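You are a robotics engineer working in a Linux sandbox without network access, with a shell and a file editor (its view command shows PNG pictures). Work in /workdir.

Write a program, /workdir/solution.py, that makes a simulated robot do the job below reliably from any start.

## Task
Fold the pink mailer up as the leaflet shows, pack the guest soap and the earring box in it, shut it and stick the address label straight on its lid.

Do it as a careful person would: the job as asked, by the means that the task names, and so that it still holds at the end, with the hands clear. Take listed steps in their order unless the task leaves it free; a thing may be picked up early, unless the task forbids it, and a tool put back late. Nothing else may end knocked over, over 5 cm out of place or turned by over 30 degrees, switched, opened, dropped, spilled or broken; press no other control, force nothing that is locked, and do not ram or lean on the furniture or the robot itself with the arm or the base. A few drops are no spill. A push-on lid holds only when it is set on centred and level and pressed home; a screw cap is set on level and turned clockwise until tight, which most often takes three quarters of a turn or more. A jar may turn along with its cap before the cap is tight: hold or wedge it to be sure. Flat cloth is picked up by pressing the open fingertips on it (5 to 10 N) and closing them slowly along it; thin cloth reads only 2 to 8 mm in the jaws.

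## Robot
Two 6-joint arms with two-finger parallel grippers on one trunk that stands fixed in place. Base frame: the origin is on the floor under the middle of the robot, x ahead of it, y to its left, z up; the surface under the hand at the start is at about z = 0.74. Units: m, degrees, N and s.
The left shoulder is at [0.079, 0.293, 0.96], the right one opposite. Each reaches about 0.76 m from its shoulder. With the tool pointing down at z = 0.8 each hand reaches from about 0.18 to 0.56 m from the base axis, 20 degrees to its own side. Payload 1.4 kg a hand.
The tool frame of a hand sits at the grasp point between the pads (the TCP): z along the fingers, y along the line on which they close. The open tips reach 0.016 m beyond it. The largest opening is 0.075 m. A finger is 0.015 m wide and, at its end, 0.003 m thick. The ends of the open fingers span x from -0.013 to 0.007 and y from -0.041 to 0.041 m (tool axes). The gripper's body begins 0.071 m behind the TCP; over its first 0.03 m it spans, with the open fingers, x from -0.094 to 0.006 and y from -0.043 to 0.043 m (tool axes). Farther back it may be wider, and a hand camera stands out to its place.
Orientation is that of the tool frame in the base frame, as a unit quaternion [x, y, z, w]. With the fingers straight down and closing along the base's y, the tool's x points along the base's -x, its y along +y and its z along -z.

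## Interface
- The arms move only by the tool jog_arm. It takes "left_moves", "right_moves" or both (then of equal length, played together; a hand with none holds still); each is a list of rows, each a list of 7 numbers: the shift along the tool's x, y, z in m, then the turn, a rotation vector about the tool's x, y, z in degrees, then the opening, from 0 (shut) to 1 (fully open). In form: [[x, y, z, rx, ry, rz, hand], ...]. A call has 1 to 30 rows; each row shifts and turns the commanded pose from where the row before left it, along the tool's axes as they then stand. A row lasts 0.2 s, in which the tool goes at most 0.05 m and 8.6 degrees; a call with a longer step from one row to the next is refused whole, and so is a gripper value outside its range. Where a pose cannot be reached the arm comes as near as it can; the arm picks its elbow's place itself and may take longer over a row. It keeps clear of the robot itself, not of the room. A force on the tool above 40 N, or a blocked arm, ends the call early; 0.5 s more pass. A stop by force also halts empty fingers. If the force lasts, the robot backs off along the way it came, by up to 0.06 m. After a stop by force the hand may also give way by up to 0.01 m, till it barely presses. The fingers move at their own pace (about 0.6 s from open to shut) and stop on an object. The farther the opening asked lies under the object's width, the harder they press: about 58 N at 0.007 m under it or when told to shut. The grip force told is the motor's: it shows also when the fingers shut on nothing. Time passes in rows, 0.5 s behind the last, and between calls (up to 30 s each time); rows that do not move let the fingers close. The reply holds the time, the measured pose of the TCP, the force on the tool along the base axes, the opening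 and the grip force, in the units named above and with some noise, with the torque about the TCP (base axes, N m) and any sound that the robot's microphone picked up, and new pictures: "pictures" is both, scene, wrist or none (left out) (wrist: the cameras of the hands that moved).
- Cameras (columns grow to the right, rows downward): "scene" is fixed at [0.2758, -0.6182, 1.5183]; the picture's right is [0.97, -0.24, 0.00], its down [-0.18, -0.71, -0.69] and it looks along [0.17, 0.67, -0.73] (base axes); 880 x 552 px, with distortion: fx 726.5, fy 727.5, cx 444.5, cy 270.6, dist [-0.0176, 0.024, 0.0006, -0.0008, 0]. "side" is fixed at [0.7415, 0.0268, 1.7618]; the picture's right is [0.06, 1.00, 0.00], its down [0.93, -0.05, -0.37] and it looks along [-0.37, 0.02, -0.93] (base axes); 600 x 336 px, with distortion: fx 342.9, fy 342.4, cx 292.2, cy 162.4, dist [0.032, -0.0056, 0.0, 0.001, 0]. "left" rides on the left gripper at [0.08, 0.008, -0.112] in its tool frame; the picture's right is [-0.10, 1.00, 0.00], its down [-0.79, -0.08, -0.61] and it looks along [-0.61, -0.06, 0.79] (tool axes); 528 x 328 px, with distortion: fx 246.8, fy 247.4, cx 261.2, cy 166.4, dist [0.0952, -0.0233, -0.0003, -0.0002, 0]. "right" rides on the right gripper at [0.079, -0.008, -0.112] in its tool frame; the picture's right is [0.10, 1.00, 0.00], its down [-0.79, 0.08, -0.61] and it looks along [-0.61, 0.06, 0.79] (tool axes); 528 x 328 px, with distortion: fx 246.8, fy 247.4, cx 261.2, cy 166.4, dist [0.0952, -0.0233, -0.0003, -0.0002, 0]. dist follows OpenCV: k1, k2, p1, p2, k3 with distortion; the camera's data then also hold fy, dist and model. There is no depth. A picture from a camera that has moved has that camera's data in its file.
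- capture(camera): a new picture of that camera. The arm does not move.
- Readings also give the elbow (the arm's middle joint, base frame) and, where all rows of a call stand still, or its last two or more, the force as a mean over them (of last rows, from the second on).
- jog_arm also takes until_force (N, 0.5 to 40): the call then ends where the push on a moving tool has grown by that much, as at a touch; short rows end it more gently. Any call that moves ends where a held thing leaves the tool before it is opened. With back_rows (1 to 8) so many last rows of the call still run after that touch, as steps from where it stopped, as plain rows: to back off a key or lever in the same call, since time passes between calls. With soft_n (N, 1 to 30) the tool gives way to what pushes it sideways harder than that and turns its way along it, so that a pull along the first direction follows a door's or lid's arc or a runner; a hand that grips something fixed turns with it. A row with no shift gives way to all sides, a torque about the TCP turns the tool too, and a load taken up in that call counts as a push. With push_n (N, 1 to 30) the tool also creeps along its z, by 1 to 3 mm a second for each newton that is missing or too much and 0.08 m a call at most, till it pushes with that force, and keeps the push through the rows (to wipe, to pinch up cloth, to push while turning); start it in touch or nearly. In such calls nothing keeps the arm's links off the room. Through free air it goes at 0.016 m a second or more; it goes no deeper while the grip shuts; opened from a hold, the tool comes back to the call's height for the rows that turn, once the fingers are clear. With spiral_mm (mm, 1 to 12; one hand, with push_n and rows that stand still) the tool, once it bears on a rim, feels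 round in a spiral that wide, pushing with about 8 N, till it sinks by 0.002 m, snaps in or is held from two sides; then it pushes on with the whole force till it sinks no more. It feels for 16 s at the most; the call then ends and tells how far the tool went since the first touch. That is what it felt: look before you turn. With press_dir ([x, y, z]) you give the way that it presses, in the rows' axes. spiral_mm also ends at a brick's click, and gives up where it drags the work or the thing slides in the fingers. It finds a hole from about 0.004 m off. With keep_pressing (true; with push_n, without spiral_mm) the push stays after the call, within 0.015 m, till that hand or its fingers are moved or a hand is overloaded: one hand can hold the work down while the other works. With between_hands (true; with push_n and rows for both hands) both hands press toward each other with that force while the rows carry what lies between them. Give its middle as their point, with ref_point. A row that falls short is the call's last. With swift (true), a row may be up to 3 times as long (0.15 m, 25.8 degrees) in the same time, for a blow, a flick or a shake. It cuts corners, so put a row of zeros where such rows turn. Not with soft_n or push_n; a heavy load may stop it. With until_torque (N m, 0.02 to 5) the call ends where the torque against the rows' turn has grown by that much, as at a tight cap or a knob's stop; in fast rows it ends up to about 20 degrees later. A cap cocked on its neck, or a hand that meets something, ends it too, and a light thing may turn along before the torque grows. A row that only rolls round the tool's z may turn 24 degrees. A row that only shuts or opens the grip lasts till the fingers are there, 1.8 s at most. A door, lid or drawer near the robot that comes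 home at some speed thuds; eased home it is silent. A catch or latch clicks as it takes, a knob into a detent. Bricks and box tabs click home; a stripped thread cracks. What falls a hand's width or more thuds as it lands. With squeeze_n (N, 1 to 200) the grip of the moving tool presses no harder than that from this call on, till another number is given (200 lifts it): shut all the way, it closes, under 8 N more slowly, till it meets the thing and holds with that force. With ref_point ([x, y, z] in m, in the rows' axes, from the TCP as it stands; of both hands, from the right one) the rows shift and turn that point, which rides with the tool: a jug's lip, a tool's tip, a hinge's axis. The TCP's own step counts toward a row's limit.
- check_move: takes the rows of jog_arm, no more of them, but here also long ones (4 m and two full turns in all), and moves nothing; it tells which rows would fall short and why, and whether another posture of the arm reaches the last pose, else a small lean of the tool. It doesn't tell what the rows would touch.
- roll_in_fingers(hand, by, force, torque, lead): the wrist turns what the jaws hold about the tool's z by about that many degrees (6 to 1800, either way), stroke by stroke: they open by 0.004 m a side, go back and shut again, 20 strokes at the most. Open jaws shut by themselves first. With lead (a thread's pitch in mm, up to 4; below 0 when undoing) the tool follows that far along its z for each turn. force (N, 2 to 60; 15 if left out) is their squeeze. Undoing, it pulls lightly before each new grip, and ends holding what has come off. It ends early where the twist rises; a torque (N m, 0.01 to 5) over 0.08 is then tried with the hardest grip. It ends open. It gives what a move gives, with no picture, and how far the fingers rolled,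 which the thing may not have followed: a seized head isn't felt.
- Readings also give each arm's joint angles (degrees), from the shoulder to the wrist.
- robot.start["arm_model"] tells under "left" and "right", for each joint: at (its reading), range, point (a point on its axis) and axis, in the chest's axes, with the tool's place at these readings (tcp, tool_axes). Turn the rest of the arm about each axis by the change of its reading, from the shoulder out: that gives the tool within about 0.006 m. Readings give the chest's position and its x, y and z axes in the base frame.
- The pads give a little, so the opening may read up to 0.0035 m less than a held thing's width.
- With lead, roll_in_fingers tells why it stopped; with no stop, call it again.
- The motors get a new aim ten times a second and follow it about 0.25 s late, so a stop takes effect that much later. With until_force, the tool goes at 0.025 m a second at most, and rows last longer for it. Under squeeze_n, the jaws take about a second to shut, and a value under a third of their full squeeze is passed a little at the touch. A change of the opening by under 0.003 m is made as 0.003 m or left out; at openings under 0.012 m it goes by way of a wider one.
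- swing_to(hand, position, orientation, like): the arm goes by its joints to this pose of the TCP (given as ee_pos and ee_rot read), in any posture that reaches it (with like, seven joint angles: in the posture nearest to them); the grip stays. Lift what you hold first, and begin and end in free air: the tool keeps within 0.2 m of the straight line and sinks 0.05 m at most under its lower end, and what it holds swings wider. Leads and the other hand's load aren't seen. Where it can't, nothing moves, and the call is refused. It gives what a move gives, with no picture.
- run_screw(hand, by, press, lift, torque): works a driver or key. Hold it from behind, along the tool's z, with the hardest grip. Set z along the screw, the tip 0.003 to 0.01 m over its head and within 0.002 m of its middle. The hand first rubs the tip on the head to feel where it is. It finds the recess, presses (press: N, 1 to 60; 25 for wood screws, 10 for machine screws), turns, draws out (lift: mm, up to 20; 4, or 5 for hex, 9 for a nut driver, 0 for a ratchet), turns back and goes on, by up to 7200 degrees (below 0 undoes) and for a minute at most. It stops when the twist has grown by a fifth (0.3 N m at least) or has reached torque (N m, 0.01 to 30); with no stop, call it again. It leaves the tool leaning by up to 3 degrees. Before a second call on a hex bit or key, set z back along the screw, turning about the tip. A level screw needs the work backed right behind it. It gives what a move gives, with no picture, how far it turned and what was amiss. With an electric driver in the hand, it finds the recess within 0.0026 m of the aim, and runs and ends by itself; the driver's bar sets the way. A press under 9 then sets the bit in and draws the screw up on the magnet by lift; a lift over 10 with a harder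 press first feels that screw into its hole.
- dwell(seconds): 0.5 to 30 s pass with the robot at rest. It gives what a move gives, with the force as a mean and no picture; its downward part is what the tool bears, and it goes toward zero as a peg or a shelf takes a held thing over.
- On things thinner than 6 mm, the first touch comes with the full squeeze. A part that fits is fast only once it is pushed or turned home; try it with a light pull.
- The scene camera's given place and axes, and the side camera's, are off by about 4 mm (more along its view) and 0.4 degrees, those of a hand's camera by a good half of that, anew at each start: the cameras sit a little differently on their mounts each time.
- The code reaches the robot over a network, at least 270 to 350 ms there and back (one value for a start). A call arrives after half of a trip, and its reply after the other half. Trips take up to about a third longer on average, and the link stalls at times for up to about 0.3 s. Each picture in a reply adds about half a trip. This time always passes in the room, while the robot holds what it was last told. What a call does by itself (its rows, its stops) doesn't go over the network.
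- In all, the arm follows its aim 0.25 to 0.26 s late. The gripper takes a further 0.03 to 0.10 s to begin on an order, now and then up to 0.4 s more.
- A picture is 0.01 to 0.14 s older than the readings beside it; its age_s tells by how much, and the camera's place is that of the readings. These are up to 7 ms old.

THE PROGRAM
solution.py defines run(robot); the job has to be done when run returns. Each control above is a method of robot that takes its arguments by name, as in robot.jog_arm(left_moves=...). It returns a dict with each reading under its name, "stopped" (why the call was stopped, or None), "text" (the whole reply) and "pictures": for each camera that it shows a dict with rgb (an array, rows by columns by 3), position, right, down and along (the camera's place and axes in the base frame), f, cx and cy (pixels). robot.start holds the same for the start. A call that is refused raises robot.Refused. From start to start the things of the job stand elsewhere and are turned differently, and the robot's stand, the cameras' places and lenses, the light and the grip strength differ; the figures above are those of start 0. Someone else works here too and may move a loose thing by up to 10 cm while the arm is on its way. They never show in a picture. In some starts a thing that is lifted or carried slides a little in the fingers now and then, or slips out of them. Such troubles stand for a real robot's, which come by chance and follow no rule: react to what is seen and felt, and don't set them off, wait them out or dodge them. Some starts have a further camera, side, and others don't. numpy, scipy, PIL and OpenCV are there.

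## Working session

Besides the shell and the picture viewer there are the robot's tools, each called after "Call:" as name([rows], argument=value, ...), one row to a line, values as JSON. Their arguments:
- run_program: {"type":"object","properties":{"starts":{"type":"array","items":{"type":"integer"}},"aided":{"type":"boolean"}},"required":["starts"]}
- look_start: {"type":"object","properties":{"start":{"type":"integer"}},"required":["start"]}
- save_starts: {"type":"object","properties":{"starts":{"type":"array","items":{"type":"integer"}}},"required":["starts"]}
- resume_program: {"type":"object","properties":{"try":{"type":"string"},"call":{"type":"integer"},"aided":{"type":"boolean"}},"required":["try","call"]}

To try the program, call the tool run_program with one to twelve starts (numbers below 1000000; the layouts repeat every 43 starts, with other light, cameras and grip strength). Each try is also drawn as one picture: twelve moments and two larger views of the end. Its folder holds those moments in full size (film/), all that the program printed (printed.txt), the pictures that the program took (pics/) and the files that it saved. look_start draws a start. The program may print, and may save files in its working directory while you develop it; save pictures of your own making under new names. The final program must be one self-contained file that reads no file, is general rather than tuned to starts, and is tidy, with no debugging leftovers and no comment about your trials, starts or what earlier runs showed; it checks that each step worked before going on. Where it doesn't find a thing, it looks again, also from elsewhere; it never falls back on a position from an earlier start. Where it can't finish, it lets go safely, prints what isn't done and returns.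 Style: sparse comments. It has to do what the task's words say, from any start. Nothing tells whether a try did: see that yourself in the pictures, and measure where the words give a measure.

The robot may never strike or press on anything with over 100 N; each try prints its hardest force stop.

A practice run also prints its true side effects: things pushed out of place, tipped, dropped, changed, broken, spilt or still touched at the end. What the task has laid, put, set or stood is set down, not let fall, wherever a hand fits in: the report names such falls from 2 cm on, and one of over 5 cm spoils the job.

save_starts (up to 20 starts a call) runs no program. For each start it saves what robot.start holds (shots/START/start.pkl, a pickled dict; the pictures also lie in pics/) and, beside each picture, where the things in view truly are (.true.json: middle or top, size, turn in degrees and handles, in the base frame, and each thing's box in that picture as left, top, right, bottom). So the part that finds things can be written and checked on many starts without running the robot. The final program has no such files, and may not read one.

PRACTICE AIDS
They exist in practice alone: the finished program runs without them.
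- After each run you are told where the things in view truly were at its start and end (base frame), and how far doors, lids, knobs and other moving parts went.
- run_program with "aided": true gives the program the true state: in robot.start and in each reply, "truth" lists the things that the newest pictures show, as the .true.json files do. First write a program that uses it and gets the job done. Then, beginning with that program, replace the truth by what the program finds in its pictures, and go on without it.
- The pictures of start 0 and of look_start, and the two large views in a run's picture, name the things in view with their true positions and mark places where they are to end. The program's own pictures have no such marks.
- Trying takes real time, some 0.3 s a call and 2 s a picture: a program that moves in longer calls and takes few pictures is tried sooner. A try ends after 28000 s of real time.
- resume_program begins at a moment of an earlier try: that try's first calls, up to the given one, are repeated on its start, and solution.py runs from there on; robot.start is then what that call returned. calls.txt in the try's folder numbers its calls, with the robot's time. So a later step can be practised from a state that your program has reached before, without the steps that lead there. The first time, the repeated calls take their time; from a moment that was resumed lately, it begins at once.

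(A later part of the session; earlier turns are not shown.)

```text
truly, parts that move: pink mailer left inner wall turns from 90 (shut) to 0 (open) degrees: -0 at the start, -0 to 111.2 on the way, 97 at the end; pink mailer left wall top turns from 90 (shut) to 0 (open) degrees: -0 at the start, -0.1 to 99.1 on the way, 82.3 at the end; pink mailer left outer wall turns from 90 (shut) to 0 (open) degrees: -0 at the start, -0 to 90.4 on the way, 89.6 at the end; pink mailer left back ear turns from 90 (shut) to 0 (open) degrees: 0 at the start, 0 to 172 on the way, 89.5 at the end; pink mailer left lid wing turns from 90 (shut) to 0 (open) degrees: 0 at the start, 0 to 172 on the way, 102.2 at the end; pink mailer left front ear turns from 90 (shut) to 0 (open) degrees: -0 at the start, -25 to 172 on the way, 89.5 at the end; pink mailer back wall turns from 90 (shut) to 0 (open) degrees: -0 at the start, -0 to 92.6 on the way, 91.2 at the end; pink mailer lid turns from 90 (shut) to 0 (open) degrees: -0 at the start, -5.5 to 91.5 on the way, 91.5 at the end
The mailer is packed, shut and labelled.

start 216: the program ran to its end; ended at 90 s after 42 calls; force stops 0; side effects: none; picture: runs/062_start216/film.png
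truly, at the start (base frame, m): pink mailer middle [0.285, -0.017, 0.741], turned -102.0 degrees; guest soap middle [0.574, 0.233, 0.749], turned 175.0 degrees; pink mailer inside top [0.289, -0.018, 0.743], turned -102.0 degrees; earring box middle [0.431, 0.361, 0.749], turned 165.0 degrees; address label middle [0.378, -0.335, 0.815], turned -123.0 degrees; pink mailer right back ear middle [0.341, -0.144, 0.741], turned to 0.0 degrees (shut 90.0, open 0.0); pink mailer back wall middle [0.365, -0.034, 0.741], turned to -0.0 degrees (shut 90.0, open 0.0); pink mailer right outer wall middle [0.26, -0.139, 0.741], turned to -0.0 degrees (shut 90.0, open 0.0); pink mailer right wall top middle [0.253, -0.172, 0.741], turned to -0.0 degrees (shut 90.0, open 0.0); pink mailer right lid wing middle [0.423, -0.153, 0.741], turned to 0.0 degrees (shut 90.0, open 0.0); pink mailer right front ear middle [0.183, -0.111, 0.741], turned to -0.0 degrees (shut 90.0, open 0.0); pink mailer lid middle [0.444, -0.05, 0.741], turned to -0.0 degrees (shut 90.0, open 0.0); pink mailer front wall middle [0.205, -0.001, 0.741], turned to 0.0 degrees (shut 90.0, open 0.0); pink mailer right inner wall middle [0.246, -0.204, 0.741], turned to -0.0 degrees (shut 90.0, open 0.0); pink mailer left back ear middle [0.386, 0.076, 0.741], turned to 0.0 degrees (shut 90.0, open 0.0); pink mailer left outer wall middle [0.31, 0.104, 0.741], turned to -0.0 degrees (shut 90.0, open 0.0)
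truly, at the end (base frame, m): pink mailer middle [0.285, -0.017, 0.741], turned -102.0 degrees; guest soap middle [0.574, 0.233, 0.749], turned 175.0 degrees; pink mailer inside top [0.289, -0.018, 0.743], turned -102.0 degrees; earring box middle [0.431, 0.361, 0.749], turned 165.0 degrees; address label middle [0.378, -0.335, 0.815], turned -123.0 degrees; pink mailer right inner wall middle [0.246, -0.204, 0.741], turned to -0.0 degrees (shut 90.0, open 0.0); pink mailer left inner wall middle [0.323, 0.169, 0.741], turned to -0.0 degrees (shut 90.0, open 0.0); pink mailer right wall top middle [0.253, -0.172, 0.741], turned to -0.0 degrees (shut 90.0, open 0.0); pink mailer left wall top middle [0.317, 0.137, 0.741], turned to -0.0 degrees (shut 90.0, open 0.0); pink mailer left front ear middle [0.229, 0.109, 0.741], turned to -0.0 degrees (shut 90.0, open 0.0); pink mailer left outer wall middle [0.31, 0.104, 0.741], turned to -0.0 degrees (shut 90.0, open 0.0); pink mailer right outer wall middle [0.26, -0.139, 0.741], turned to -0.0 degrees (shut 90.0, open 0.0); pink mailer right front ear middle [0.183, -0.111, 0.741], turned to -0.0 degrees (shut 90.0, open 0.0); pink mailer right back ear middle [0.341, -0.144, 0.741], turned to 0.0 degrees (shut 90.0, open 0.0); pink mailer left back ear middle [0.386, 0.076, 0.741], turned to 0.0 degrees (shut 90.0, open 0.0); pink mailer front wall middle [0.205, -0.001, 0.741], turned to 0.0 degrees (shut 90.0, open 0.0)
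truly, parts that move: pink mailer right back ear turns from 90 (shut) to 0 (open) degrees: 0 at the start, 0 to 0 on the way, 0 at the end; pink mailer back wall turns from 90 (shut) to 0 (open) degrees: -0 at the start, -0 to -0 on the way, -0 at the end; pink mailer right outer wall turns from 90 (shut) to 0 (open) degrees: -0 at the start, -0 to -0 on the way, -0 at the end; pink mailer right wall top turns from 90 (shut) to 0 (open) degrees: -0 at the start, -0 to -0 on the way, -0 at the end; pink mailer right lid wing turns from 90 (shut) to 0 (open) degrees: 0 at the start, 0 to 0 on the way, 0 at the end; pink mailer right front ear turns from 90 (shut) to 0 (open) degrees: -0 at the start, -0 to -0 on the way, -0 at the end; pink mailer lid turns from 90 (shut) to 0 (open) degrees: -0 at the start, -0 to -0 on the way, -0 at the end; pink mailer front wall turns from 90 (shut) to 0 (open) degrees: 0 at the start, 0 to 0 on the way, 0 at the end
trying again: the blank is out of reach
trying again: the blank is out of reach
trying again: the blank is out of reach
trying again: the blank is out of reach
trying again: the blank is out of reach
trying again: the blank is out of reach
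trying again: the blank is out of reach
trying again: the blank is out of reach
trying again: the blank is out of reach
trying again: the blank is out of reach
placing the blank: bring blank failed: the blank is out of reach
trying again: the blank is out of reach
trying again: the blank is out of reach
trying again: the blank is out of reach
trying again: the blank is out of reach
trying again: the blank is out of reach
trying again: the blank is out of reach
trying again: the blank is out of reach
trying again: the blank is out of reach
trying again: the blank is out of reach
trying again: the blank is out of reach
placing the blank: bring blank failed: the blank is out of reach
trying again: the blank is out of reach
trying again: the blank is out of reach
trying again: the blank is out of reach
trying again: the blank is out of reach
trying again: the blank is out of reach
trying again: the blank is out of reach
trying again: the blank is out of reach
trying again: the blank is out of reach
trying again: the blank is out of reach
trying again: the blank is out of reach
placing the blank: bring blank failed: the blank is out of reach
Not done: placing the blank; folding the ears and the front wall; locking the side walls; packing the soap and the earring box; shutting the lid; sticking the label on

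start 217: the program ran to its end; ended at 840 s after 279 calls; force stops 1, the hardest at 40 N; side effects: none; picture: runs/062_start217/film.png
truly, at the start (base frame, m): pink mailer middle [0.342, 0.098, 0.741], turned -135.0 degrees; guest soap middle [0.487, 0.348, 0.749], turned 20.0 degrees; pink mailer inside top [0.345, 0.095, 0.743], turned -135.0 degrees; earring box middle [0.308, 0.303, 0.749], turned -20.0 degrees; address label middle [0.377, -0.407, 0.815], turned -60.0 degrees; pink mailer right back ear middle [0.32, -0.039, 0.741], turned to 0.0 degrees (shut 90.0, open 0.0); pink mailer right outer wall middle [0.255, 0.01, 0.741], turned to -0.0 degrees (shut 90.0, open 0.0); pink mailer right wall top middle [0.231, -0.014, 0.741], turned to -0.0 degrees (shut 90.0, open 0.0); pink mailer right inner wall middle [0.208, -0.038, 0.741], turned to -0.0 degrees (shut 90.0, open 0.0); pink mailer front wall middle [0.284, 0.155, 0.741], turned to 0.0 degrees (shut 90.0, open 0.0); pink mailer right lid wing middle [0.384, -0.091, 0.741], turned to 0.0 degrees (shut 90.0, open 0.0); pink mailer right front ear middle [0.206, 0.074, 0.741], turned to -0.0 degrees (shut 90.0, open 0.0); pink mailer left front ear middle [0.364, 0.234, 0.741], turned to -0.0 degrees (shut 90.0, open 0.0); pink mailer back wall middle [0.4, 0.04, 0.741], turned to -0.0 degrees (shut 90.0, open 0.0); pink mailer left outer wall middle [0.429, 0.186, 0.741], turned to -0.0 degrees (shut 90.0, open 0.0); pink mailer lid middle [0.457, -0.017, 0.741], turned to -0.0 degrees (shut 90.0, open 0.0)
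truly, at the end (base frame, m): pink mailer middle [0.417, 0.006, 0.741], turned -42.0 degrees; guest soap middle [0.387, 0.032, 0.752], turned 48.0 degrees; pink mailer inside top [0.42, 0.009, 0.743], turned -42.0 degrees; earring box middle [0.435, -0.012, 0.752], turned 47.0 degrees; address label middle [0.432, -0.005, 0.802], turned -41.0 degrees; pink mailer left wall top middle [0.35, 0.066, 0.803], turned to 81.5 degrees (shut 90.0, open 0.0); pink mailer left back ear middle [0.369, 0.087, 0.77], turned to 89.5 degrees (shut 90.0, open 0.0); pink mailer left outer wall middle [0.347, 0.068, 0.772], turned to 89.6 degrees (shut 90.0, open 0.0); pink mailer left lid wing middle [0.36, 0.059, 0.778], turned to 102.1 degrees (shut 90.0, open 0.0); pink mailer left inner wall middle [0.353, 0.064, 0.774], turned to 97.7 degrees (shut 90.0, open 0.0); pink mailer left front ear middle [0.33, 0.044, 0.771], turned to 89.5 degrees (shut 90.0, open 0.0); pink mailer front wall middle [0.383, -0.033, 0.772], turned to 89.2 degrees (shut 90.0, open 0.0); pink mailer tuck flap middle [0.385, -0.03, 0.771], turned to 88.1 degrees (shut 90.0, open 0.0); pink mailer right wall top middle [0.484, -0.054, 0.802], turned to 93.5 degrees (shut 90.0, open 0.0); pink mailer right front ear middle [0.465, -0.076, 0.771], turned to 89.5 degrees (shut 90.0, open 0.0); pink mailer lid middle [0.417, 0.006, 0.8], turned to 91.5 degrees (shut 90.0, open 0.0)
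truly, parts that move: pink mailer right back ear turns from 90 (shut) to 0 (open) degrees: 0 at the start, 0 to 172 on the way, 89.5 at the end; pink mailer right outer wall turns from 90 (shut) to 0 (open) degrees: -0 at the start, -0 to 90.4 on the way, 89.6 at the end; pink mailer right wall top turns from 90 (shut) to 0 (open) degrees: -0 at the start, -0 to 98.9 on the way, 93.5 at the end; pink mailer right inner wall turns from 90 (shut) to 0 (open) degrees: -0 at the start, -0 to 110.9 on the way, 85.8 at the end; pink mailer front wall turns from 90 (shut) to 0 (open) degrees: 0 at the start, 0 to 143.8 on the way, 89.2 at the end; pink mailer right lid wing turns from 90 (shut) to 0 (open) degrees: 0 at the start, 0 to 172 on the way, 103.1 at the end; pink mailer right front ear turns from 90 (shut) to 0 (open) degrees: -0 at the start, -20.7 to 172 on the way, 89.5 at the end; pink mailer left front ear turns from 90 (shut) to 0 (open) degrees: -0 at the start, -20.7 to 172 on the way, 89.5 at the end
trying again: stopped in row 29 (right hand): the force on the tool passed its limit at 40 N (the readings are from after the stop); the commanded pose is now the measured one
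trying again: row 6 (row 6: the arm would meet the robot's body; short by 0.005 m and 0.0 degrees)
trying again: row 7 (row 7: the arm would meet the robot's body; short by 0.025 m and 1.0 degrees)
trying again: row 7 (row 7: the arm would meet the robot's body; short by 0.025 m and 1.0 degrees)
trying again: row 7 (row 7: the arm would meet the robot's body; short by 0.02 m and 1.0 degrees)
folding the ears and the front wall: fold front ear failed: row 7 (row 7: the arm would meet the robot's body; short by 0.02 m and 1.0 degrees)
The mailer is packed, shut and labelled.

start 218: the program ran to its end; ended at 952 s after 346 calls; force stops 0; side effects: none; picture: runs/062_start218/film.png
truly, at the start (base frame, m): pink mailer middle [0.505, 0.099, 0.741], turned 38.0 degrees; guest soap middle [0.6, 0.377, 0.749], turned 169.0 degrees; pink mailer inside top [0.503, 0.102, 0.743], turned 38.0 degrees; earring box middle [0.363, 0.381, 0.749], turned -165.0 degrees; address label middle [0.454, -0.205, 0.815], turned -116.0 degrees; pink mailer left inner wall middle [0.355, -0.018, 0.741], turned to -0.0 degrees (shut 90.0, open 0.0); pink mailer left wall top middle [0.381, 0.002, 0.741], turned to -0.0 degrees (shut 90.0, open 0.0); pink mailer left outer wall middle [0.408, 0.023, 0.741], turned to -0.0 degrees (shut 90.0, open 0.0); pink mailer left back ear middle [0.367, 0.094, 0.741], turned to 0.0 degrees (shut 90.0, open 0.0); pink mailer tuck flap middle [0.359, 0.288, 0.741], turned to -0.0 degrees (shut 90.0, open 0.0); pink mailer lid middle [0.406, 0.227, 0.741], turned to -0.0 degrees (shut 90.0, open 0.0); pink mailer left lid wing middle [0.323, 0.163, 0.741], turned to 0.0 degrees (shut 90.0, open 0.0); pink mailer left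 front ear middle [0.466, -0.034, 0.741], turned to -0.0 degrees (shut 90.0, open 0.0); pink mailer back wall middle [0.455, 0.164, 0.741], turned to -0.0 degrees (shut 90.0, open 0.0); pink mailer right lid wing middle [0.488, 0.291, 0.741], turned to 0.0 degrees (shut 90.0, open 0.0); pink mailer right back ear middle [0.545, 0.232, 0.741], turned to 0.0 degrees (shut 90.0, open 0.0)
truly, at the end (base frame, m): pink mailer middle [0.231, 0.259, 0.775], turned -100.0 degrees; guest soap middle [0.542, 0.436, 0.749], turned 162.0 degrees; pink mailer inside top [0.235, 0.258, 0.774], turned -100.0 degrees; earring box middle [0.552, 0.474, 0.76], turned 162.0 degrees; address label middle [0.454, -0.205, 0.815], turned -116.0 degrees; pink mailer left front ear middle [0.243, 0.349, 0.823], turned to 88.5 degrees (shut 90.0, open 0.0); pink mailer left inner wall middle [0.291, 0.416, 0.81], turned to 53.1 degrees (shut 90.0, open 0.0); pink mailer left back ear middle [0.315, 0.342, 0.763], turned to 70.9 degrees (shut 90.0, open 0.0); pink mailer left wall top middle [0.27, 0.41, 0.787], turned to 9.7 degrees (shut 90.0, open 0.0); pink mailer left outer wall middle [0.258, 0.379, 0.781], turned to 13.6 degrees (shut 90.0, open 0.0); pink mailer front wall middle [0.208, 0.263, 0.836], turned to 78.4 degrees (shut 90.0, open 0.0); pink mailer left lid wing middle [0.397, 0.334, 0.742], turned to 1.1 degrees (shut 90.0, open 0.0); pink mailer back wall middle [0.299, 0.246, 0.742], turned to 41.3 degrees (shut 90.0, open 0.0); pink mailer lid middle [0.378, 0.232, 0.742], turned to -0.2 degrees (shut 90.0, open 0.0); pink mailer right inner wall middle [0.253, 0.148, 0.823], turned to 66.0 degrees (shut 90.0, open 0.0); pink mailer right front ear middle [0.21, 0.17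, 0.823], turned to 87.3 degrees (shut 90.0, open 0.0)
truly, parts that move: pink mailer left inner wall turns from 90 (shut) to 0 (open) degrees: -0 at the start, -0 to 112.6 on the way, 53.1 at the end; pink mailer left wall top turns from 90 (shut) to 0 (open) degrees: -0 at the start, -0.2 to 77.8 on the way, 9.7 at the end; pink mailer left outer wall turns from 90 (shut) to 0 (open) degrees: -0 at the start, -0 to 90.4 on the way, 13.6 at the end; pink mailer left back ear turns from 90 (shut) to 0 (open) degrees: 0 at the start, 0 to 172 on the way, 70.9 at the end; pink mailer tuck flap turns from 90 (shut) to 0 (open) degrees: -0 at the start, -0 to 0.1 on the way, 0.1 at the end; pink mailer lid turns from 90 (shut) to 0 (open) degrees: -0 at the start, -0.2 to 0.4 on the way, -0.2 at the end; pink mailer left lid wing turns from 90 (shut) to 0 (open) degrees: 0 at the start, 0 to 2.6 on the way, 1.1 at the end; pink mailer left front ear turns from 90 (shut) to 0 (open) degrees: -0 at the start, -1.7 to 172 on the way, 88.5 at the end
trying again: the mailer is not to be seen
locking the side walls: the mailer is not to be seen
locking the side walls: the mailer is not to be seen
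locking the side walls: the mailer is not to be seen
Not done: locking the side walls; packing the soap and the earring box; shutting the lid; sticking the label on

start 219: the program ran to its end; ended at 723 s after 245 calls; force stops 0; side effects: none; picture: runs/062_start219/film.png
truly, at the start (base frame, m): pink mailer middle [0.468, 0.058, 0.741], turned -104.0 degrees; guest soap middle [0.55, 0.389, 0.749], turned 145.0 degrees; pink mailer inside top [0.472, 0.057, 0.743], turned -104.0 degrees; earring box middle [0.404, 0.296, 0.749], turned -113.0 degrees; address label middle [0.543, -0.255, 0.815], turned -104.0 degrees; pink mailer left front ear middle [0.418, 0.187, 0.741], turned to -0.0 degrees (shut 90.0, open 0.0); pink mailer left inner wall middle [0.516, 0.242, 0.741], turned to -0.0 degrees (shut 90.0, open 0.0); pink mailer left wall top middle [0.508, 0.21, 0.741], turned to -0.0 degrees (shut 90.0, open 0.0); pink mailer left outer wall middle [0.499, 0.178, 0.741], turned to -0.0 degrees (shut 90.0, open 0.0); pink mailer front wall middle [0.389, 0.078, 0.741], turned to 0.0 degrees (shut 90.0, open 0.0); pink mailer left back ear middle [0.574, 0.146, 0.741], turned to 0.0 degrees (shut 90.0, open 0.0); pink mailer right front ear middle [0.362, -0.031, 0.741], turned to -0.0 degrees (shut 90.0, open 0.0); pink mailer back wall middle [0.548, 0.037, 0.741], turned to -0.0 degrees (shut 90.0, open 0.0); label feeder middle [0.592, -0.267, 0.777], turned -104.0 degrees; pink mailer right inner wall middle [0.42, -0.127, 0.741], turned to -0.0 degrees (shut 90.0, open 0.0); pink mailer left lid wing middle [0.652, 0.118, 0.741], turned to 0.0 degrees (shut 90.0, open 0.0)
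truly, at the end (base frame, m): pink mailer middle [0.452, 0.039, 0.741], turned -90.0 degrees; pink mailer inside top [0.456, 0.039, 0.743], turned -90.0 degrees; earring box middle [0.45, 0.013, 0.752], turned -89.0 degrees; address label middle [0.451, 0.013, 0.802], turned -88.0 degrees; pink mailer left wall top middle [0.452, 0.129, 0.803], turned to 82.1 degrees (shut 90.0, open 0.0); pink mailer right wall top middle [0.453, -0.051, 0.802], turned to 93.5 degrees (shut 90.0, open 0.0); pink mailer left front ear middle [0.422, 0.129, 0.771], turned to 89.5 degrees (shut 90.0, open 0.0); pink mailer right front ear middle [0.424, -0.052, 0.771], turned to 89.5 degrees (shut 90.0, open 0.0); pink mailer left outer wall middle [0.452, 0.132, 0.772], turned to 89.6 degrees (shut 90.0, open 0.0); pink mailer right outer wall middle [0.453, -0.055, 0.772], turned to 89.6 degrees (shut 90.0, open 0.0); pink mailer left inner wall middle [0.452, 0.125, 0.774], turned to 97.2 degrees (shut 90.0, open 0.0); pink mailer right inner wall middle [0.453, -0.048, 0.772], turned to 85.8 degrees (shut 90.0, open 0.0); pink mailer left lid wing middle [0.453, 0.116, 0.778], turned to 101.8 degrees (shut 90.0, open 0.0); pink mailer right lid wing middle [0.454, -0.038, 0.778], turned to 103.1 degrees (shut 90.0, open 0.0); pink mailer right back ear middle [0.481, -0.051, 0.77], turned to 89.5 degrees (shut 90.0, open 0.0); pink mailer left back ear middle [0.48, 0.129, 0.77], turned to 89.5 degrees (shut 90.0, open 0.0)
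truly, parts that move: pink mailer left front ear turns from 90 (shut) to 0 (open) degrees: -0 at the start, -23.8 to 172 on the way, 89.5 at the end; pink mailer left inner wall turns from 90 (shut) to 0 (open) degrees: -0 at the start, -0 to 110.9 on the way, 97.2 at the end; pink mailer left wall top turns from 90 (shut) to 0 (open) degrees: -0 at the start, -0.1 to 99.1 on the way, 82.1 at the end; pink mailer left outer wall turns from 90 (shut) to 0 (open) degrees: -0 at the start, -0 to 90.4 on the way, 89.6 at the end; pink mailer front wall turns from 90 (shut) to 0 (open) degrees: 0 at the start, 0 to 144.9 on the way, 89.3 at the end; pink mailer left back ear turns from 90 (shut) to 0 (open) degrees: 0 at the start, 0 to 172 on the way, 89.5 at the end; pink mailer right front ear turns from 90 (shut) to 0 (open) degrees: -0 at the start, -23.8 to 172 on the way, 89.5 at the end; pink mailer back wall turns from 90 (shut) to 0 (open) degrees: -0 at the start, -0 to 92.7 on the way, 91.2 at the end
The mailer is packed, shut and labelled.

start 220: the program ran to its end; ended at 788 s after 251 calls; force stops 0; side effects: none; picture: runs/062_start220/film.png
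truly, at the start (base frame, m): pink mailer middle [0.338, 0.148, 0.741], turned -45.0 degrees; guest soap middle [0.392, 0.49, 0.749], turned 5.0 degrees; pink mailer inside top [0.341, 0.151, 0.743], turned -45.0 degrees; earring box middle [0.482, 0.453, 0.749], turned 119.0 degrees; address label middle [0.526, -0.151, 0.815], turned -92.0 degrees; pink mailer front wall middle [0.28, 0.09, 0.741], turned to 0.0 degrees (shut 90.0, open 0.0); pink mailer right front ear middle [0.361, 0.012, 0.741], turned to -0.0 degrees (shut 90.0, open 0.0); pink mailer left back ear middle [0.314, 0.285, 0.741], turned to 0.0 degrees (shut 90.0, open 0.0); pink mailer left inner wall middle [0.202, 0.282, 0.741], turned to -0.0 degrees (shut 90.0, open 0.0); pink mailer left wall top middle [0.225, 0.259, 0.741], turned to -0.0 degrees (shut 90.0, open 0.0); pink mailer left lid wing middle [0.378, 0.337, 0.741], turned to 0.0 degrees (shut 90.0, open 0.0); pink mailer left outer wall middle [0.25, 0.235, 0.741], turned to -0.0 degrees (shut 90.0, open 0.0); pink mailer right outer wall middle [0.426, 0.061, 0.741], turned to -0.0 degrees (shut 90.0, open 0.0); pink mailer left front ear middle [0.201, 0.17, 0.741], turned to -0.0 degrees (shut 90.0, open 0.0); pink mailer right wall top middle [0.45, 0.037, 0.741], turned to -0.0 degrees (shut 90.0, open 0.0); pink mailer right inner wall middle [0.474, 0.014, 0.741], turned to -0.0 degrees (shut 90.0, open 0.0)
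truly, at the end (base frame, m): pink mailer middle [0.497, 0.042, 0.741], turned -72.0 degrees; guest soap middle [0.484, 0.081, 0.752], turned 19.0 degrees; pink mailer inside top [0.501, 0.043, 0.743], turned -72.0 degrees; earring box middle [0.51, 0.022, 0.752], turned -162.0 degrees; address label middle [0.503, 0.017, 0.802], turned -72.0 degrees; pink mailer left wall top middle [0.47, 0.128, 0.803], turned to 81.0 degrees (shut 90.0, open 0.0); pink mailer left outer wall middle [0.469, 0.131, 0.772], turned to 89.6 degrees (shut 90.0, open 0.0); pink mailer right wall top middle [0.525, -0.044, 0.802], turned to 93.7 degrees (shut 90.0, open 0.0); pink mailer left inner wall middle [0.471, 0.124, 0.774], turned to 98.3 degrees (shut 90.0, open 0.0); pink mailer left front ear middle [0.442, 0.119, 0.771], turned to 89.5 degrees (shut 90.0, open 0.0); pink mailer left lid wing middle [0.475, 0.116, 0.778], turned to 102.0 degrees (shut 90.0, open 0.0); pink mailer left back ear middle [0.497, 0.137, 0.77], turned to 89.5 degrees (shut 90.0, open 0.0); pink mailer right outer wall middle [0.526, -0.047, 0.772], turned to 89.6 degrees (shut 90.0, open 0.0); pink mailer right lid wing middle [0.522, -0.031, 0.778], turned to 103.1 degrees (shut 90.0, open 0.0); pink mailer right inner wall middle [0.524, -0.04, 0.772], turned to 85.6 degrees (shut 90.0, open 0.0); label feeder middle [0.576, -0.152, 0.777], turned -92.0 degrees
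truly, parts that move: pink mailer front wall turns from 90 (shut) to 0 (open) degrees: 0 at the start, 0 to 147 on the way, 89.3 at the end; pink mailer right front ear turns from 90 (shut) to 0 (open) degrees: -0 at the start, -27.9 to 172 on the way, 89.4 at the end; pink mailer left back ear turns from 90 (shut) to 0 (open) degrees: 0 at the start, 0 to 172 on the way, 89.5 at the end; pink mailer left inner wall turns from 90 (shut) to 0 (open) degrees: -0 at the start, -0 to 110.5 on the way, 98.3 at the end; pink mailer left wall top turns from 90 (shut) to 0 (open) degrees: -0 at the start, -0 to 94.9 on the way, 81 at the end; pink mailer left lid wing turns from 90 (shut) to 0 (open) degrees: 0 at the start, 0 to 172 on the way, 102 at the end; pink mailer left outer wall turns from 90 (shut) to 0 (open) degrees: -0 at the start, -0 to 90.4 on the way, 89.6 at the end; pink mailer right outer wall turns from 90 (shut) to 0 (open) degrees: -0 at the start, -0 to 90.5 on the way, 89.6 at the end
The mailer is packed, shut and labelled.

start 221: the program ran to its end; ended at 705 s after 223 calls; force stops 0; side effects: none; picture: runs/062_start221/film.png
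truly, at the start (base frame, m): pink mailer middle [0.46, 0.02, 0.741], turned -66.0 degrees; guest soap middle [0.545, 0.398, 0.749], turned 137.0 degrees; pink mailer inside top [0.464, 0.021, 0.743], turned -66.0 degrees; earring box middle [0.434, 0.327, 0.749], turned -9.0 degrees; address label middle [0.409, -0.36, 0.815], turned -68.0 degrees; pink mailer left inner wall middle [0.383, 0.194, 0.741], turned to -0.0 degrees (shut 90.0, open 0.0); pink mailer front wall middle [0.385, -0.014, 0.741], turned to 0.0 degrees (shut 90.0, open 0.0); pink mailer left wall top middle [0.396, 0.164, 0.741], turned to -0.0 degrees (shut 90.0, open 0.0); pink mailer right front ear middle [0.432, -0.116, 0.741], turned to -0.0 degrees (shut 90.0, open 0.0); pink mailer left outer wall middle [0.41, 0.133, 0.741], turned to -0.0 degrees (shut 90.0, open 0.0); pink mailer left back ear middle [0.488, 0.155, 0.741], turned to 0.0 degrees (shut 90.0, open 0.0); pink mailer left front ear middle [0.341, 0.09, 0.741], turned to -0.0 degrees (shut 90.0, open 0.0); pink mailer right outer wall middle [0.51, -0.094, 0.741], turned to -0.0 degrees (shut 90.0, open 0.0); pink mailer right wall top middle [0.524, -0.125, 0.741], turned to -0.0 degrees (shut 90.0, open 0.0); pink mailer left lid wing middle [0.567, 0.181, 0.741], turned to 0.0 degrees (shut 90.0, open 0.0); pink mailer right inner wall middle [0.537, -0.155, 0.741], turned to -0.0 degrees (shut 90.0, open 0.0)
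truly, at the end (base frame, m): pink mailer middle [0.411, 0.011, 0.741], turned -41.0 degrees; pink mailer inside top [0.413, 0.014, 0.743], turned -41.0 degrees; earring box middle [0.43, -0.007, 0.752], turned 47.0 degrees; address label middle [0.422, -0.002, 0.802], turned -40.0 degrees; pink mailer left wall top middle [0.343, 0.07, 0.803], turned to 80.7 degrees (shut 90.0, open 0.0); pink mailer left back ear middle [0.362, 0.091, 0.77], turned to 89.5 degrees (shut 90.0, open 0.0); pink mailer left outer wall middle [0.34, 0.072, 0.772], turned to 89.6 degrees (shut 90.0, open 0.0); pink mailer left lid wing middle [0.353, 0.063, 0.778], turned to 101.7 degrees (shut 90.0, open 0.0); pink mailer left inner wall middle [0.346, 0.068, 0.774], turned to 98.5 degrees (shut 90.0, open 0.0); pink mailer front wall middle [0.376, -0.028, 0.772], turned to 89.3 degrees (shut 90.0, open 0.0); pink mailer tuck flap middle [0.378, -0.026, 0.771], turned to 88.1 degrees (shut 90.0, open 0.0); pink mailer right front ear middle [0.459, -0.071, 0.771], turned to 89.5 degrees (shut 90.0, open 0.0); pink mailer right wall top middle [0.479, -0.049, 0.802], turned to 93.2 degrees (shut 90.0, open 0.0); pink mailer left front ear middle [0.324, 0.048, 0.771], turned to 89.5 degrees (shut 90.0, open 0.0); pink mailer lid middle [0.411, 0.011, 0.8], turned to 91.5 degrees (shut 90.0, open 0.0); pink mailer right lid wing middle [0.469, -0.039, 0.778], turned to 103.1 degrees (shut 90.0, open 0.0)
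truly, parts that move: pink mailer left inner wall turns from 90 (shut) to 0 (open) degrees: -0 at the start, -0 to 111.1 on the way, 98.5 at the end; pink mailer front wall turns from 90 (shut) to 0 (open) degrees: 0 at the start, 0 to 146.2 on the way, 89.3 at the end; pink mailer left wall top turns from 90 (shut) to 0 (open) degrees: -0 at the start, -0.1 to 93.6 on the way, 80.7 at the end; pink mailer right front ear turns from 90 (shut) to 0 (open) degrees: -0 at the start, -27.3 to 172 on the way, 89.5 at the end; pink mailer left outer wall turns from 90 (shut) to 0 (open) degrees: -0 at the start, -0 to 90.4 on the way, 89.6 at the end; pink mailer left back ear turns from 90 (shut) to 0 (open) degrees: 0 at the start, 0 to 172 on the way, 89.5 at the end; pink mailer left front ear turns from 90 (shut) to 0 (open) degrees: -0 at the start, -27.3 to 172 on the way, 89.5 at the end; pink mailer right outer wall turns from 90 (shut) to 0 (open) degrees: -0 at the start, -0 to 90.4 on the way, 89.6 at the end
The mailer is packed, shut and labelled.

start 222: the program ran to its end; ended at 817 s after 257 calls; force stops 0; side effects: none; picture: runs/062_start222/film.png
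truly, at the start (base frame, m): pink mailer middle [0.439, 0.033, 0.741], turned 141.0 degrees; guest soap middle [0.363, 0.273, 0.749], turned 34.0 degrees; pink mailer inside top [0.436, 0.03, 0.743], turned 141.0 degrees; earring box middle [0.466, 0.284, 0.749], turned 28.0 degrees; address label middle [0.463, -0.277, 0.815], turned -122.0 degrees; pink mailer right lid wing middle [0.255, -0.026, 0.741], turned to 0.0 degrees (shut 90.0, open 0.0); pink mailer lid middle [0.336, -0.093, 0.741], turned to -0.0 degrees (shut 90.0, open 0.0); pink mailer tuck flap middle [0.288, -0.152, 0.741], turned to -0.0 degrees (shut 90.0, open 0.0); pink mailer right back ear middle [0.301, 0.042, 0.741], turned to 0.0 degrees (shut 90.0, open 0.0); pink mailer back wall middle [0.387, -0.03, 0.741], turned to -0.0 degrees (shut 90.0, open 0.0); pink mailer right inner wall middle [0.291, 0.154, 0.741], turned to -0.0 degrees (shut 90.0, open 0.0); pink mailer right wall top middle [0.317, 0.133, 0.741], turned to -0.0 degrees (shut 90.0, open 0.0); pink mailer right outer wall middle [0.343, 0.112, 0.741], turned to -0.0 degrees (shut 90.0, open 0.0); pink mailer left lid wing middle [0.417, -0.159, 0.741], turned to 0.0 degrees (shut 90.0, open 0.0); pink mailer right front ear middle [0.403, 0.167, 0.741], turned to -0.0 degrees (shut 90.0, open 0.0); pink mailer left back ear middle [0.475, -0.1, 0.741], turned to 0.0 degrees (shut 90.0, open 0.0)
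truly, at the end (base frame, m): pink mailer middle [0.424, 0.059, 0.741], turned -96.0 degrees; guest soap middle [0.422, 0.094, 0.752], turned -5.0 degrees; pink mailer inside top [0.428, 0.059, 0.743], turned -96.0 degrees; earring box middle [0.421, 0.03, 0.752], turned 83.0 degrees; address label middle [0.415, 0.034, 0.802], turned -96.0 degrees; pink mailer right wall top middle [0.414, -0.03, 0.802], turned to 94.1 degrees (shut 90.0, open 0.0); pink mailer left wall top middle [0.434, 0.149, 0.803], turned to 81.0 degrees (shut 90.0, open 0.0); pink mailer left front ear middle [0.405, 0.152, 0.771], turned to 89.5 degrees (shut 90.0, open 0.0); pink mailer right front ear middle [0.385, -0.027, 0.771], turned to 89.5 degrees (shut 90.0, open 0.0); pink mailer right outer wall middle [0.414, -0.034, 0.772], turned to 89.6 degrees (shut 90.0, open 0.0); pink mailer right inner wall middle [0.415, -0.026, 0.772], turned to 85.2 degrees (shut 90.0, open 0.0); pink mailer left outer wall middle [0.435, 0.152, 0.772], turned to 89.6 degrees (shut 90.0, open 0.0); pink mailer right lid wing middle [0.417, -0.017, 0.778], turned to 103.2 degrees (shut 90.0, open 0.0); pink mailer left inner wall middle [0.434, 0.145, 0.774], turned to 98.2 degrees (shut 90.0, open 0.0); pink mailer left lid wing middle [0.434, 0.136, 0.778], turned to 102.1 degrees (shut 90.0, open 0.0); pink mailer right back ear middle [0.442, -0.033, 0.77], turned to 89.5 degrees (shut 90.0, open 0.0)
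truly, parts that move: pink mailer right lid wing turns from 90 (shut) to 0 (open) degrees: 0 at the start, 0 to 172 on the way, 103.2 at the end; pink mailer lid turns from 90 (shut) to 0 (open) degrees: -0 at the start, -2.4 to 91.5 on the way, 91.5 at the end; pink mailer tuck flap turns from 90 (shut) to 0 (open) degrees: -0 at the start, -0 to 120.2 on the way, 88.1 at the end; pink mailer right back ear turns from 90 (shut) to 0 (open) degrees: 0 at the start, 0 to 172 on the way, 89.5 at the end; pink mailer back wall turns from 90 (shut) to 0 (open) degrees: -0 at the start, -0 to 92.1 on the way, 91.2 at the end; pink mailer right inner wall turns from 90 (shut) to 0 (open) degrees: -0 at the start, -0 to 111.2 on the way, 85.2 at the end; pink mailer right wall top turns from 90 (shut) to 0 (open) degrees: -0 at the start, -0 to 98.7 on the way, 94.1 at the end; pink mailer right outer wall turns from 90 (shut) to 0 (open) degrees: -0 at the start, -0 to 90.4 on the way, 89.6 at the end
The mailer is packed, shut and labelled.

start 223: the program ran to its end; ended at 194 s after 81 calls; force stops 0; side effects: none; picture: runs/062_start223/film.png
truly, at the start (base frame, m): pink mailer middle [0.346, -0.045, 0.741], turned 111.0 degrees; guest soap middle [0.435, 0.188, 0.749], turned 100.0 degrees; pink mailer inside top [0.342, -0.047, 0.743], turned 111.0 degrees; earring box middle [0.292, 0.264, 0.749], turned 130.0 degrees; address label middle [0.271, -0.424, 0.815], turned -118.0 degrees; pink mailer left outer wall middle [0.39, -0.161, 0.741], turned to -0.0 degrees (shut 90.0, open 0.0); pink mailer left back ear middle [0.311, -0.179, 0.741], turned to 0.0 degrees (shut 90.0, open 0.0); pink mailer left wall top middle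 [0.402, -0.193, 0.741], turned to -0.0 degrees (shut 90.0, open 0.0); pink mailer left inner wall middle [0.414, -0.224, 0.741], turned to -0.0 degrees (shut 90.0, open 0.0); pink mailer right inner wall middle [0.278, 0.133, 0.741], turned to -0.0 degrees (shut 90.0, open 0.0); pink mailer right wall top middle [0.29, 0.102, 0.741], turned to -0.0 degrees (shut 90.0, open 0.0); pink mailer left front ear middle [0.461, -0.122, 0.741], turned to -0.0 degrees (shut 90.0, open 0.0); pink mailer right outer wall middle [0.302, 0.07, 0.741], turned to -0.0 degrees (shut 90.0, open 0.0); pink mailer right front ear middle [0.381, 0.088, 0.741], turned to -0.0 degrees (shut 90.0, open 0.0); pink mailer left lid wing middle [0.231, -0.201, 0.741], turned to 0.0 degrees (shut 90.0, open 0.0); pink mailer back wall middle [0.269, -0.075, 0.741], turned to -0.0 degrees (shut 90.0, open 0.0)
truly, at the end (base frame, m): pink mailer middle [0.356, -0.041, 0.742], turned 149.0 degrees; guest soap middle [0.407, 0.327, 0.749], turned 159.0 degrees; pink mailer inside top [0.354, -0.044, 0.743], turned 149.0 degrees; earring box middle [0.292, 0.264, 0.749], turned 130.0 degrees; address label middle [0.271, -0.424, 0.815], turned -118.0 degrees; pink mailer left lid wing middle [0.362, -0.234, 0.742], turned to 0.0 degrees (shut 90.0, open 0.0); pink mailer lid middle [0.272, -0.18, 0.742], turned to 0.0 degrees (shut 90.0, open 0.0); pink mailer tuck flap middle [0.233, -0.245, 0.742], turned to -0.0 degrees (shut 90.0, open 0.0); pink mailer right front ear middle [0.302, 0.086, 0.742], turned to 0.0 degrees (shut 90.0, open 0.0); pink mailer left back ear middle [0.411, -0.168, 0.742], turned to 0.0 degrees (shut 90.0, open 0.0); pink mailer back wall middle [0.314, -0.111,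 0.742], turned to -0.0 degrees (shut 90.0, open 0.0); pink mailer right outer wall middle [0.25, 0.023, 0.742], turned to 0.0 degrees (shut 90.0, open 0.0); pink mailer right wall top middle [0.221, 0.041, 0.742], turned to -0.0 degrees (shut 90.0, open 0.0); pink mailer front wall middle [0.399, 0.029, 0.742], turned to -0.0 degrees (shut 90.0, open 0.0); pink mailer right inner wall middle [0.193, 0.058, 0.742], turned to -0.0 degrees (shut 90.0, open 0.0); label feeder middle [0.315, -0.447, 0.777], turned -118.0 degrees
truly, parts that move: pink mailer left outer wall turns from 90 (shut) to 0 (open) degrees: -0 at the start, -0 to -0 on the way, -0 at the end; pink mailer left back ear turns from 90 (shut) to 0 (open) degrees: 0 at the start, 0 to 0 on the way, 0 at the end; pink mailer left wall top turns from 90 (shut) to 0 (open) degrees: -0 at the start, -0.1 to -0 on the way, -0.1 at the end; pink mailer left inner wall turns from 90 (shut) to 0 (open) degrees: -0 at the start, -0 to 0.1 on the way, 0.1 at the end; pink mailer right inner wall turns from 90 (shut) to 0 (open) degrees: -0 at the start, -0 to -0 on the way, -0 at the end; pink mailer right wall top turns from 90 (shut) to 0 (open) degrees: -0 at the start, -0 to -0 on the way, -0 at the end; pink mailer left front ear turns from 90 (shut) to 0 (open) degrees: -0 at the start, -0 to -0 on the way, 0 at the end; pink mailer right outer wall turns from 90 (shut) to 0 (open) degrees: -0 at the start, -0 to -0 on the way, 0 at the end
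trying again: the blank is out of reach
trying again: the blank is out of reach
trying again: the blank is out of reach
trying again: the blank is out of reach
trying again: the blank is out of reach
placing the blank: bring blank failed: the blank is out of reach
trying again: the blank is out of reach
trying again: the blank is out of reach
trying again: the blank is out of reach
trying again: the blank is out of reach
trying again: the blank is out of reach
trying again: the blank is out of reach
trying again: the blank is out of reach
trying again: the blank is out of reach
trying again: the blank is out of reach
trying again: the blank is out of reach
placing the blank: bring blank failed: the blank is out of reach
trying again: the blank is out of reach
trying again: the blank is out of reach
trying again: the blank is out of reach
trying again: the blank is out of reach
trying again: the blank is out of reach
trying again: the blank is out of reach
trying again: the blank is out of reach
trying again: the blank is out of reach
trying again: the blank is out of reach
trying again: the blank is out of reach
placing the blank: bring blank failed: the blank is out of reach
Not done: placing the blank; folding the ears and the front wall; locking the side walls; packing the soap and the earring box; shutting the lid; sticking the label on

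start 224: the program ran to its end; ended at 984 s after 316 calls; force stops 2, the hardest at 40 N; side effects: none; picture: runs/062_start224/film.png
truly, at the start (base frame, m): pink mailer middle [0.521, -0.014, 0.741], turned 124.0 degrees; guest soap middle [0.468, 0.291, 0.749], turned 93.0 degrees; pink mailer inside top [0.518, -0.016, 0.743], turned 124.0 degrees; earring box middle [0.386, 0.201, 0.749], turned 34.0 degrees; address label middle [0.555, -0.334, 0.815], turned -77.0 degrees; pink mailer tuck flap middle [0.322, -0.147, 0.741], turned to -0.0 degrees (shut 90.0, open 0.0); pink mailer lid middle [0.386, -0.104, 0.741], turned to -0.0 degrees (shut 90.0, open 0.0); pink mailer left lid wing middle [0.444, -0.191, 0.741], turned to 0.0 degrees (shut 90.0, open 0.0); pink mailer back wall middle [0.453, -0.06, 0.741], turned to -0.0 degrees (shut 90.0, open 0.0); pink mailer right lid wing middle [0.328, -0.018, 0.741], turned to 0.0 degrees (shut 90.0, open 0.0); pink mailer left back ear middle [0.517, -0.152, 0.741], turned to 0.0 degrees (shut 90.0, open 0.0); pink mailer right back ear middle [0.392, 0.035, 0.741], turned to 0.0 degrees (shut 90.0, open 0.0); pink mailer right inner wall middle [0.415, 0.145, 0.741], turned to -0.0 degrees (shut 90.0, open 0.0); pink mailer right wall top middle [0.433, 0.117, 0.741], turned to -0.0 degrees (shut 90.0, open 0.0); pink mailer left outer wall middle [0.59, -0.117, 0.741], turned to -0.0 degrees (shut 90.0, open 0.0); pink mailer right outer wall middle [0.452, 0.089, 0.741], turned to -0.0 degrees (shut 90.0, open 0.0)
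truly, at the end (base frame, m): pink mailer middle [0.43, 0.005, 0.741], turned -31.0 degrees; guest soap middle [0.397, 0.024, 0.752], turned -119.0 degrees; pink mailer inside top [0.432, 0.009, 0.743], turned -31.0 degrees; address label middle [0.446, -0.003, 0.802], turned -32.0 degrees; pink mailer left wall top middle [0.353, 0.052, 0.803], turned to 81.4 degrees (shut 90.0, open 0.0); pink mailer left back ear middle [0.367, 0.076, 0.77], turned to 89.5 degrees (shut 90.0, open 0.0); pink mailer left lid wing middle [0.364, 0.046, 0.778], turned to 102.0 degrees (shut 90.0, open 0.0); pink mailer left outer wall middle [0.35, 0.053, 0.772], turned to 89.6 degrees (shut 90.0, open 0.0); pink mailer left inner wall middle [0.356, 0.05, 0.774], turned to 97.9 degrees (shut 90.0, open 0.0); pink mailer front wall middle [0.403, -0.039, 0.772], turned to 89.3 degrees (shut 90.0, open 0.0); pink mailer tuck flap middle [0.405, -0.037, 0.771], turned to 88.1 degrees (shut 90.0, open 0.0); pink mailer left front ear middle [0.338, 0.027, 0.771], turned to 89.6 degrees (shut 90.0, open 0.0); pink mailer back wall middle [0.456, 0.049, 0.772], turned to 91.2 degrees (shut 90.0, open 0.0); pink mailer lid middle [0.43, 0.006, 0.8], turned to 91.5 degrees (shut 90.0, open 0.0); pink mailer right front ear middle [0.492, -0.066, 0.771], turned to 89.6 degrees (shut 90.0, open 0.0); pink mailer right wall top middle [0.507, -0.041, 0.802], turned to 93.6 degrees (shut 90.0, open 0.0)
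truly, parts that move: pink mailer tuck flap turns from 90 (shut) to 0 (open) degrees: -0 at the start, -0 to 117.8 on the way, 88.1 at the end; pink mailer lid turns from 90 (shut) to 0 (open) degrees: -0 at the start, -4.5 to 91.5 on the way, 91.5 at the end; pink mailer left lid wing turns from 90 (shut) to 0 (open) degrees: 0 at the start, 0 to 172 on the way, 102 at the end; pink mailer back wall turns from 90 (shut) to 0 (open) degrees: -0 at the start, -0.1 to 91.3 on the way, 91.2 at the end; pink mailer right lid wing turns from 90 (shut) to 0 (open) degrees: 0 at the start, 0 to 172 on the way, 103 at the end; pink mailer left back ear turns from 90 (shut) to 0 (open) degrees: 0 at the start, 0 to 172 on the way, 89.5 at the end; pink mailer right back ear turns from 90 (shut) to 0 (open) degrees: 0 at the start, 0 to 172 on the way, 89.5 at the end; pink mailer right inner wall turns from 90 (shut) to 0 (open) degrees: -0 at the start, -0 to 110.8 on the way, 85.7 at the end
trying again: stopped in row 14 (left hand): the force on the tool passed its limit at 40 N (the readings are from after the stop); the commanded pose is now the measured one
trying again: stopped in row 14 (left hand): the force on the tool passed its limit at 40 N (the readings are from after the stop); the commanded pose is now the measured one
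The mailer is packed, shut and labelled.
```

```bash
cd /workdir
ls runs/062_start218 runs/062_start218/film; ls runs/062_start218/pics | wc -l; ls runs/062_start218/pics | tail -5; sed -n '1,3p;200,206p' runs/062_start218/calls.txt | cut -c1-200
```

```text
runs/062_start218:
calls.txt
film
film.png
pics
printed.txt
solution.py

runs/062_start218/film:
00_0s.png
01_31s.png
02_65s.png
03_105s.png
04_148s.png
05_214s.png
06_365s.png
07_509s.png
08_666s.png
09_780s.png
10_896s.png
11_952s.png
356
397_scene.png
398_left.json
398_left.png
398_right.json
398_right.png
1 2.5 s jog_arm
2 5.5 s jog_arm
3 9.8 s jog_arm
200 576.8 s jog_arm
201 579.6 s jog_arm
202 579.9 s capture
203 580.4 s capture
204 584.1 s jog_arm
205 588.1 s jog_arm
206 592.4 s jog_arm
```

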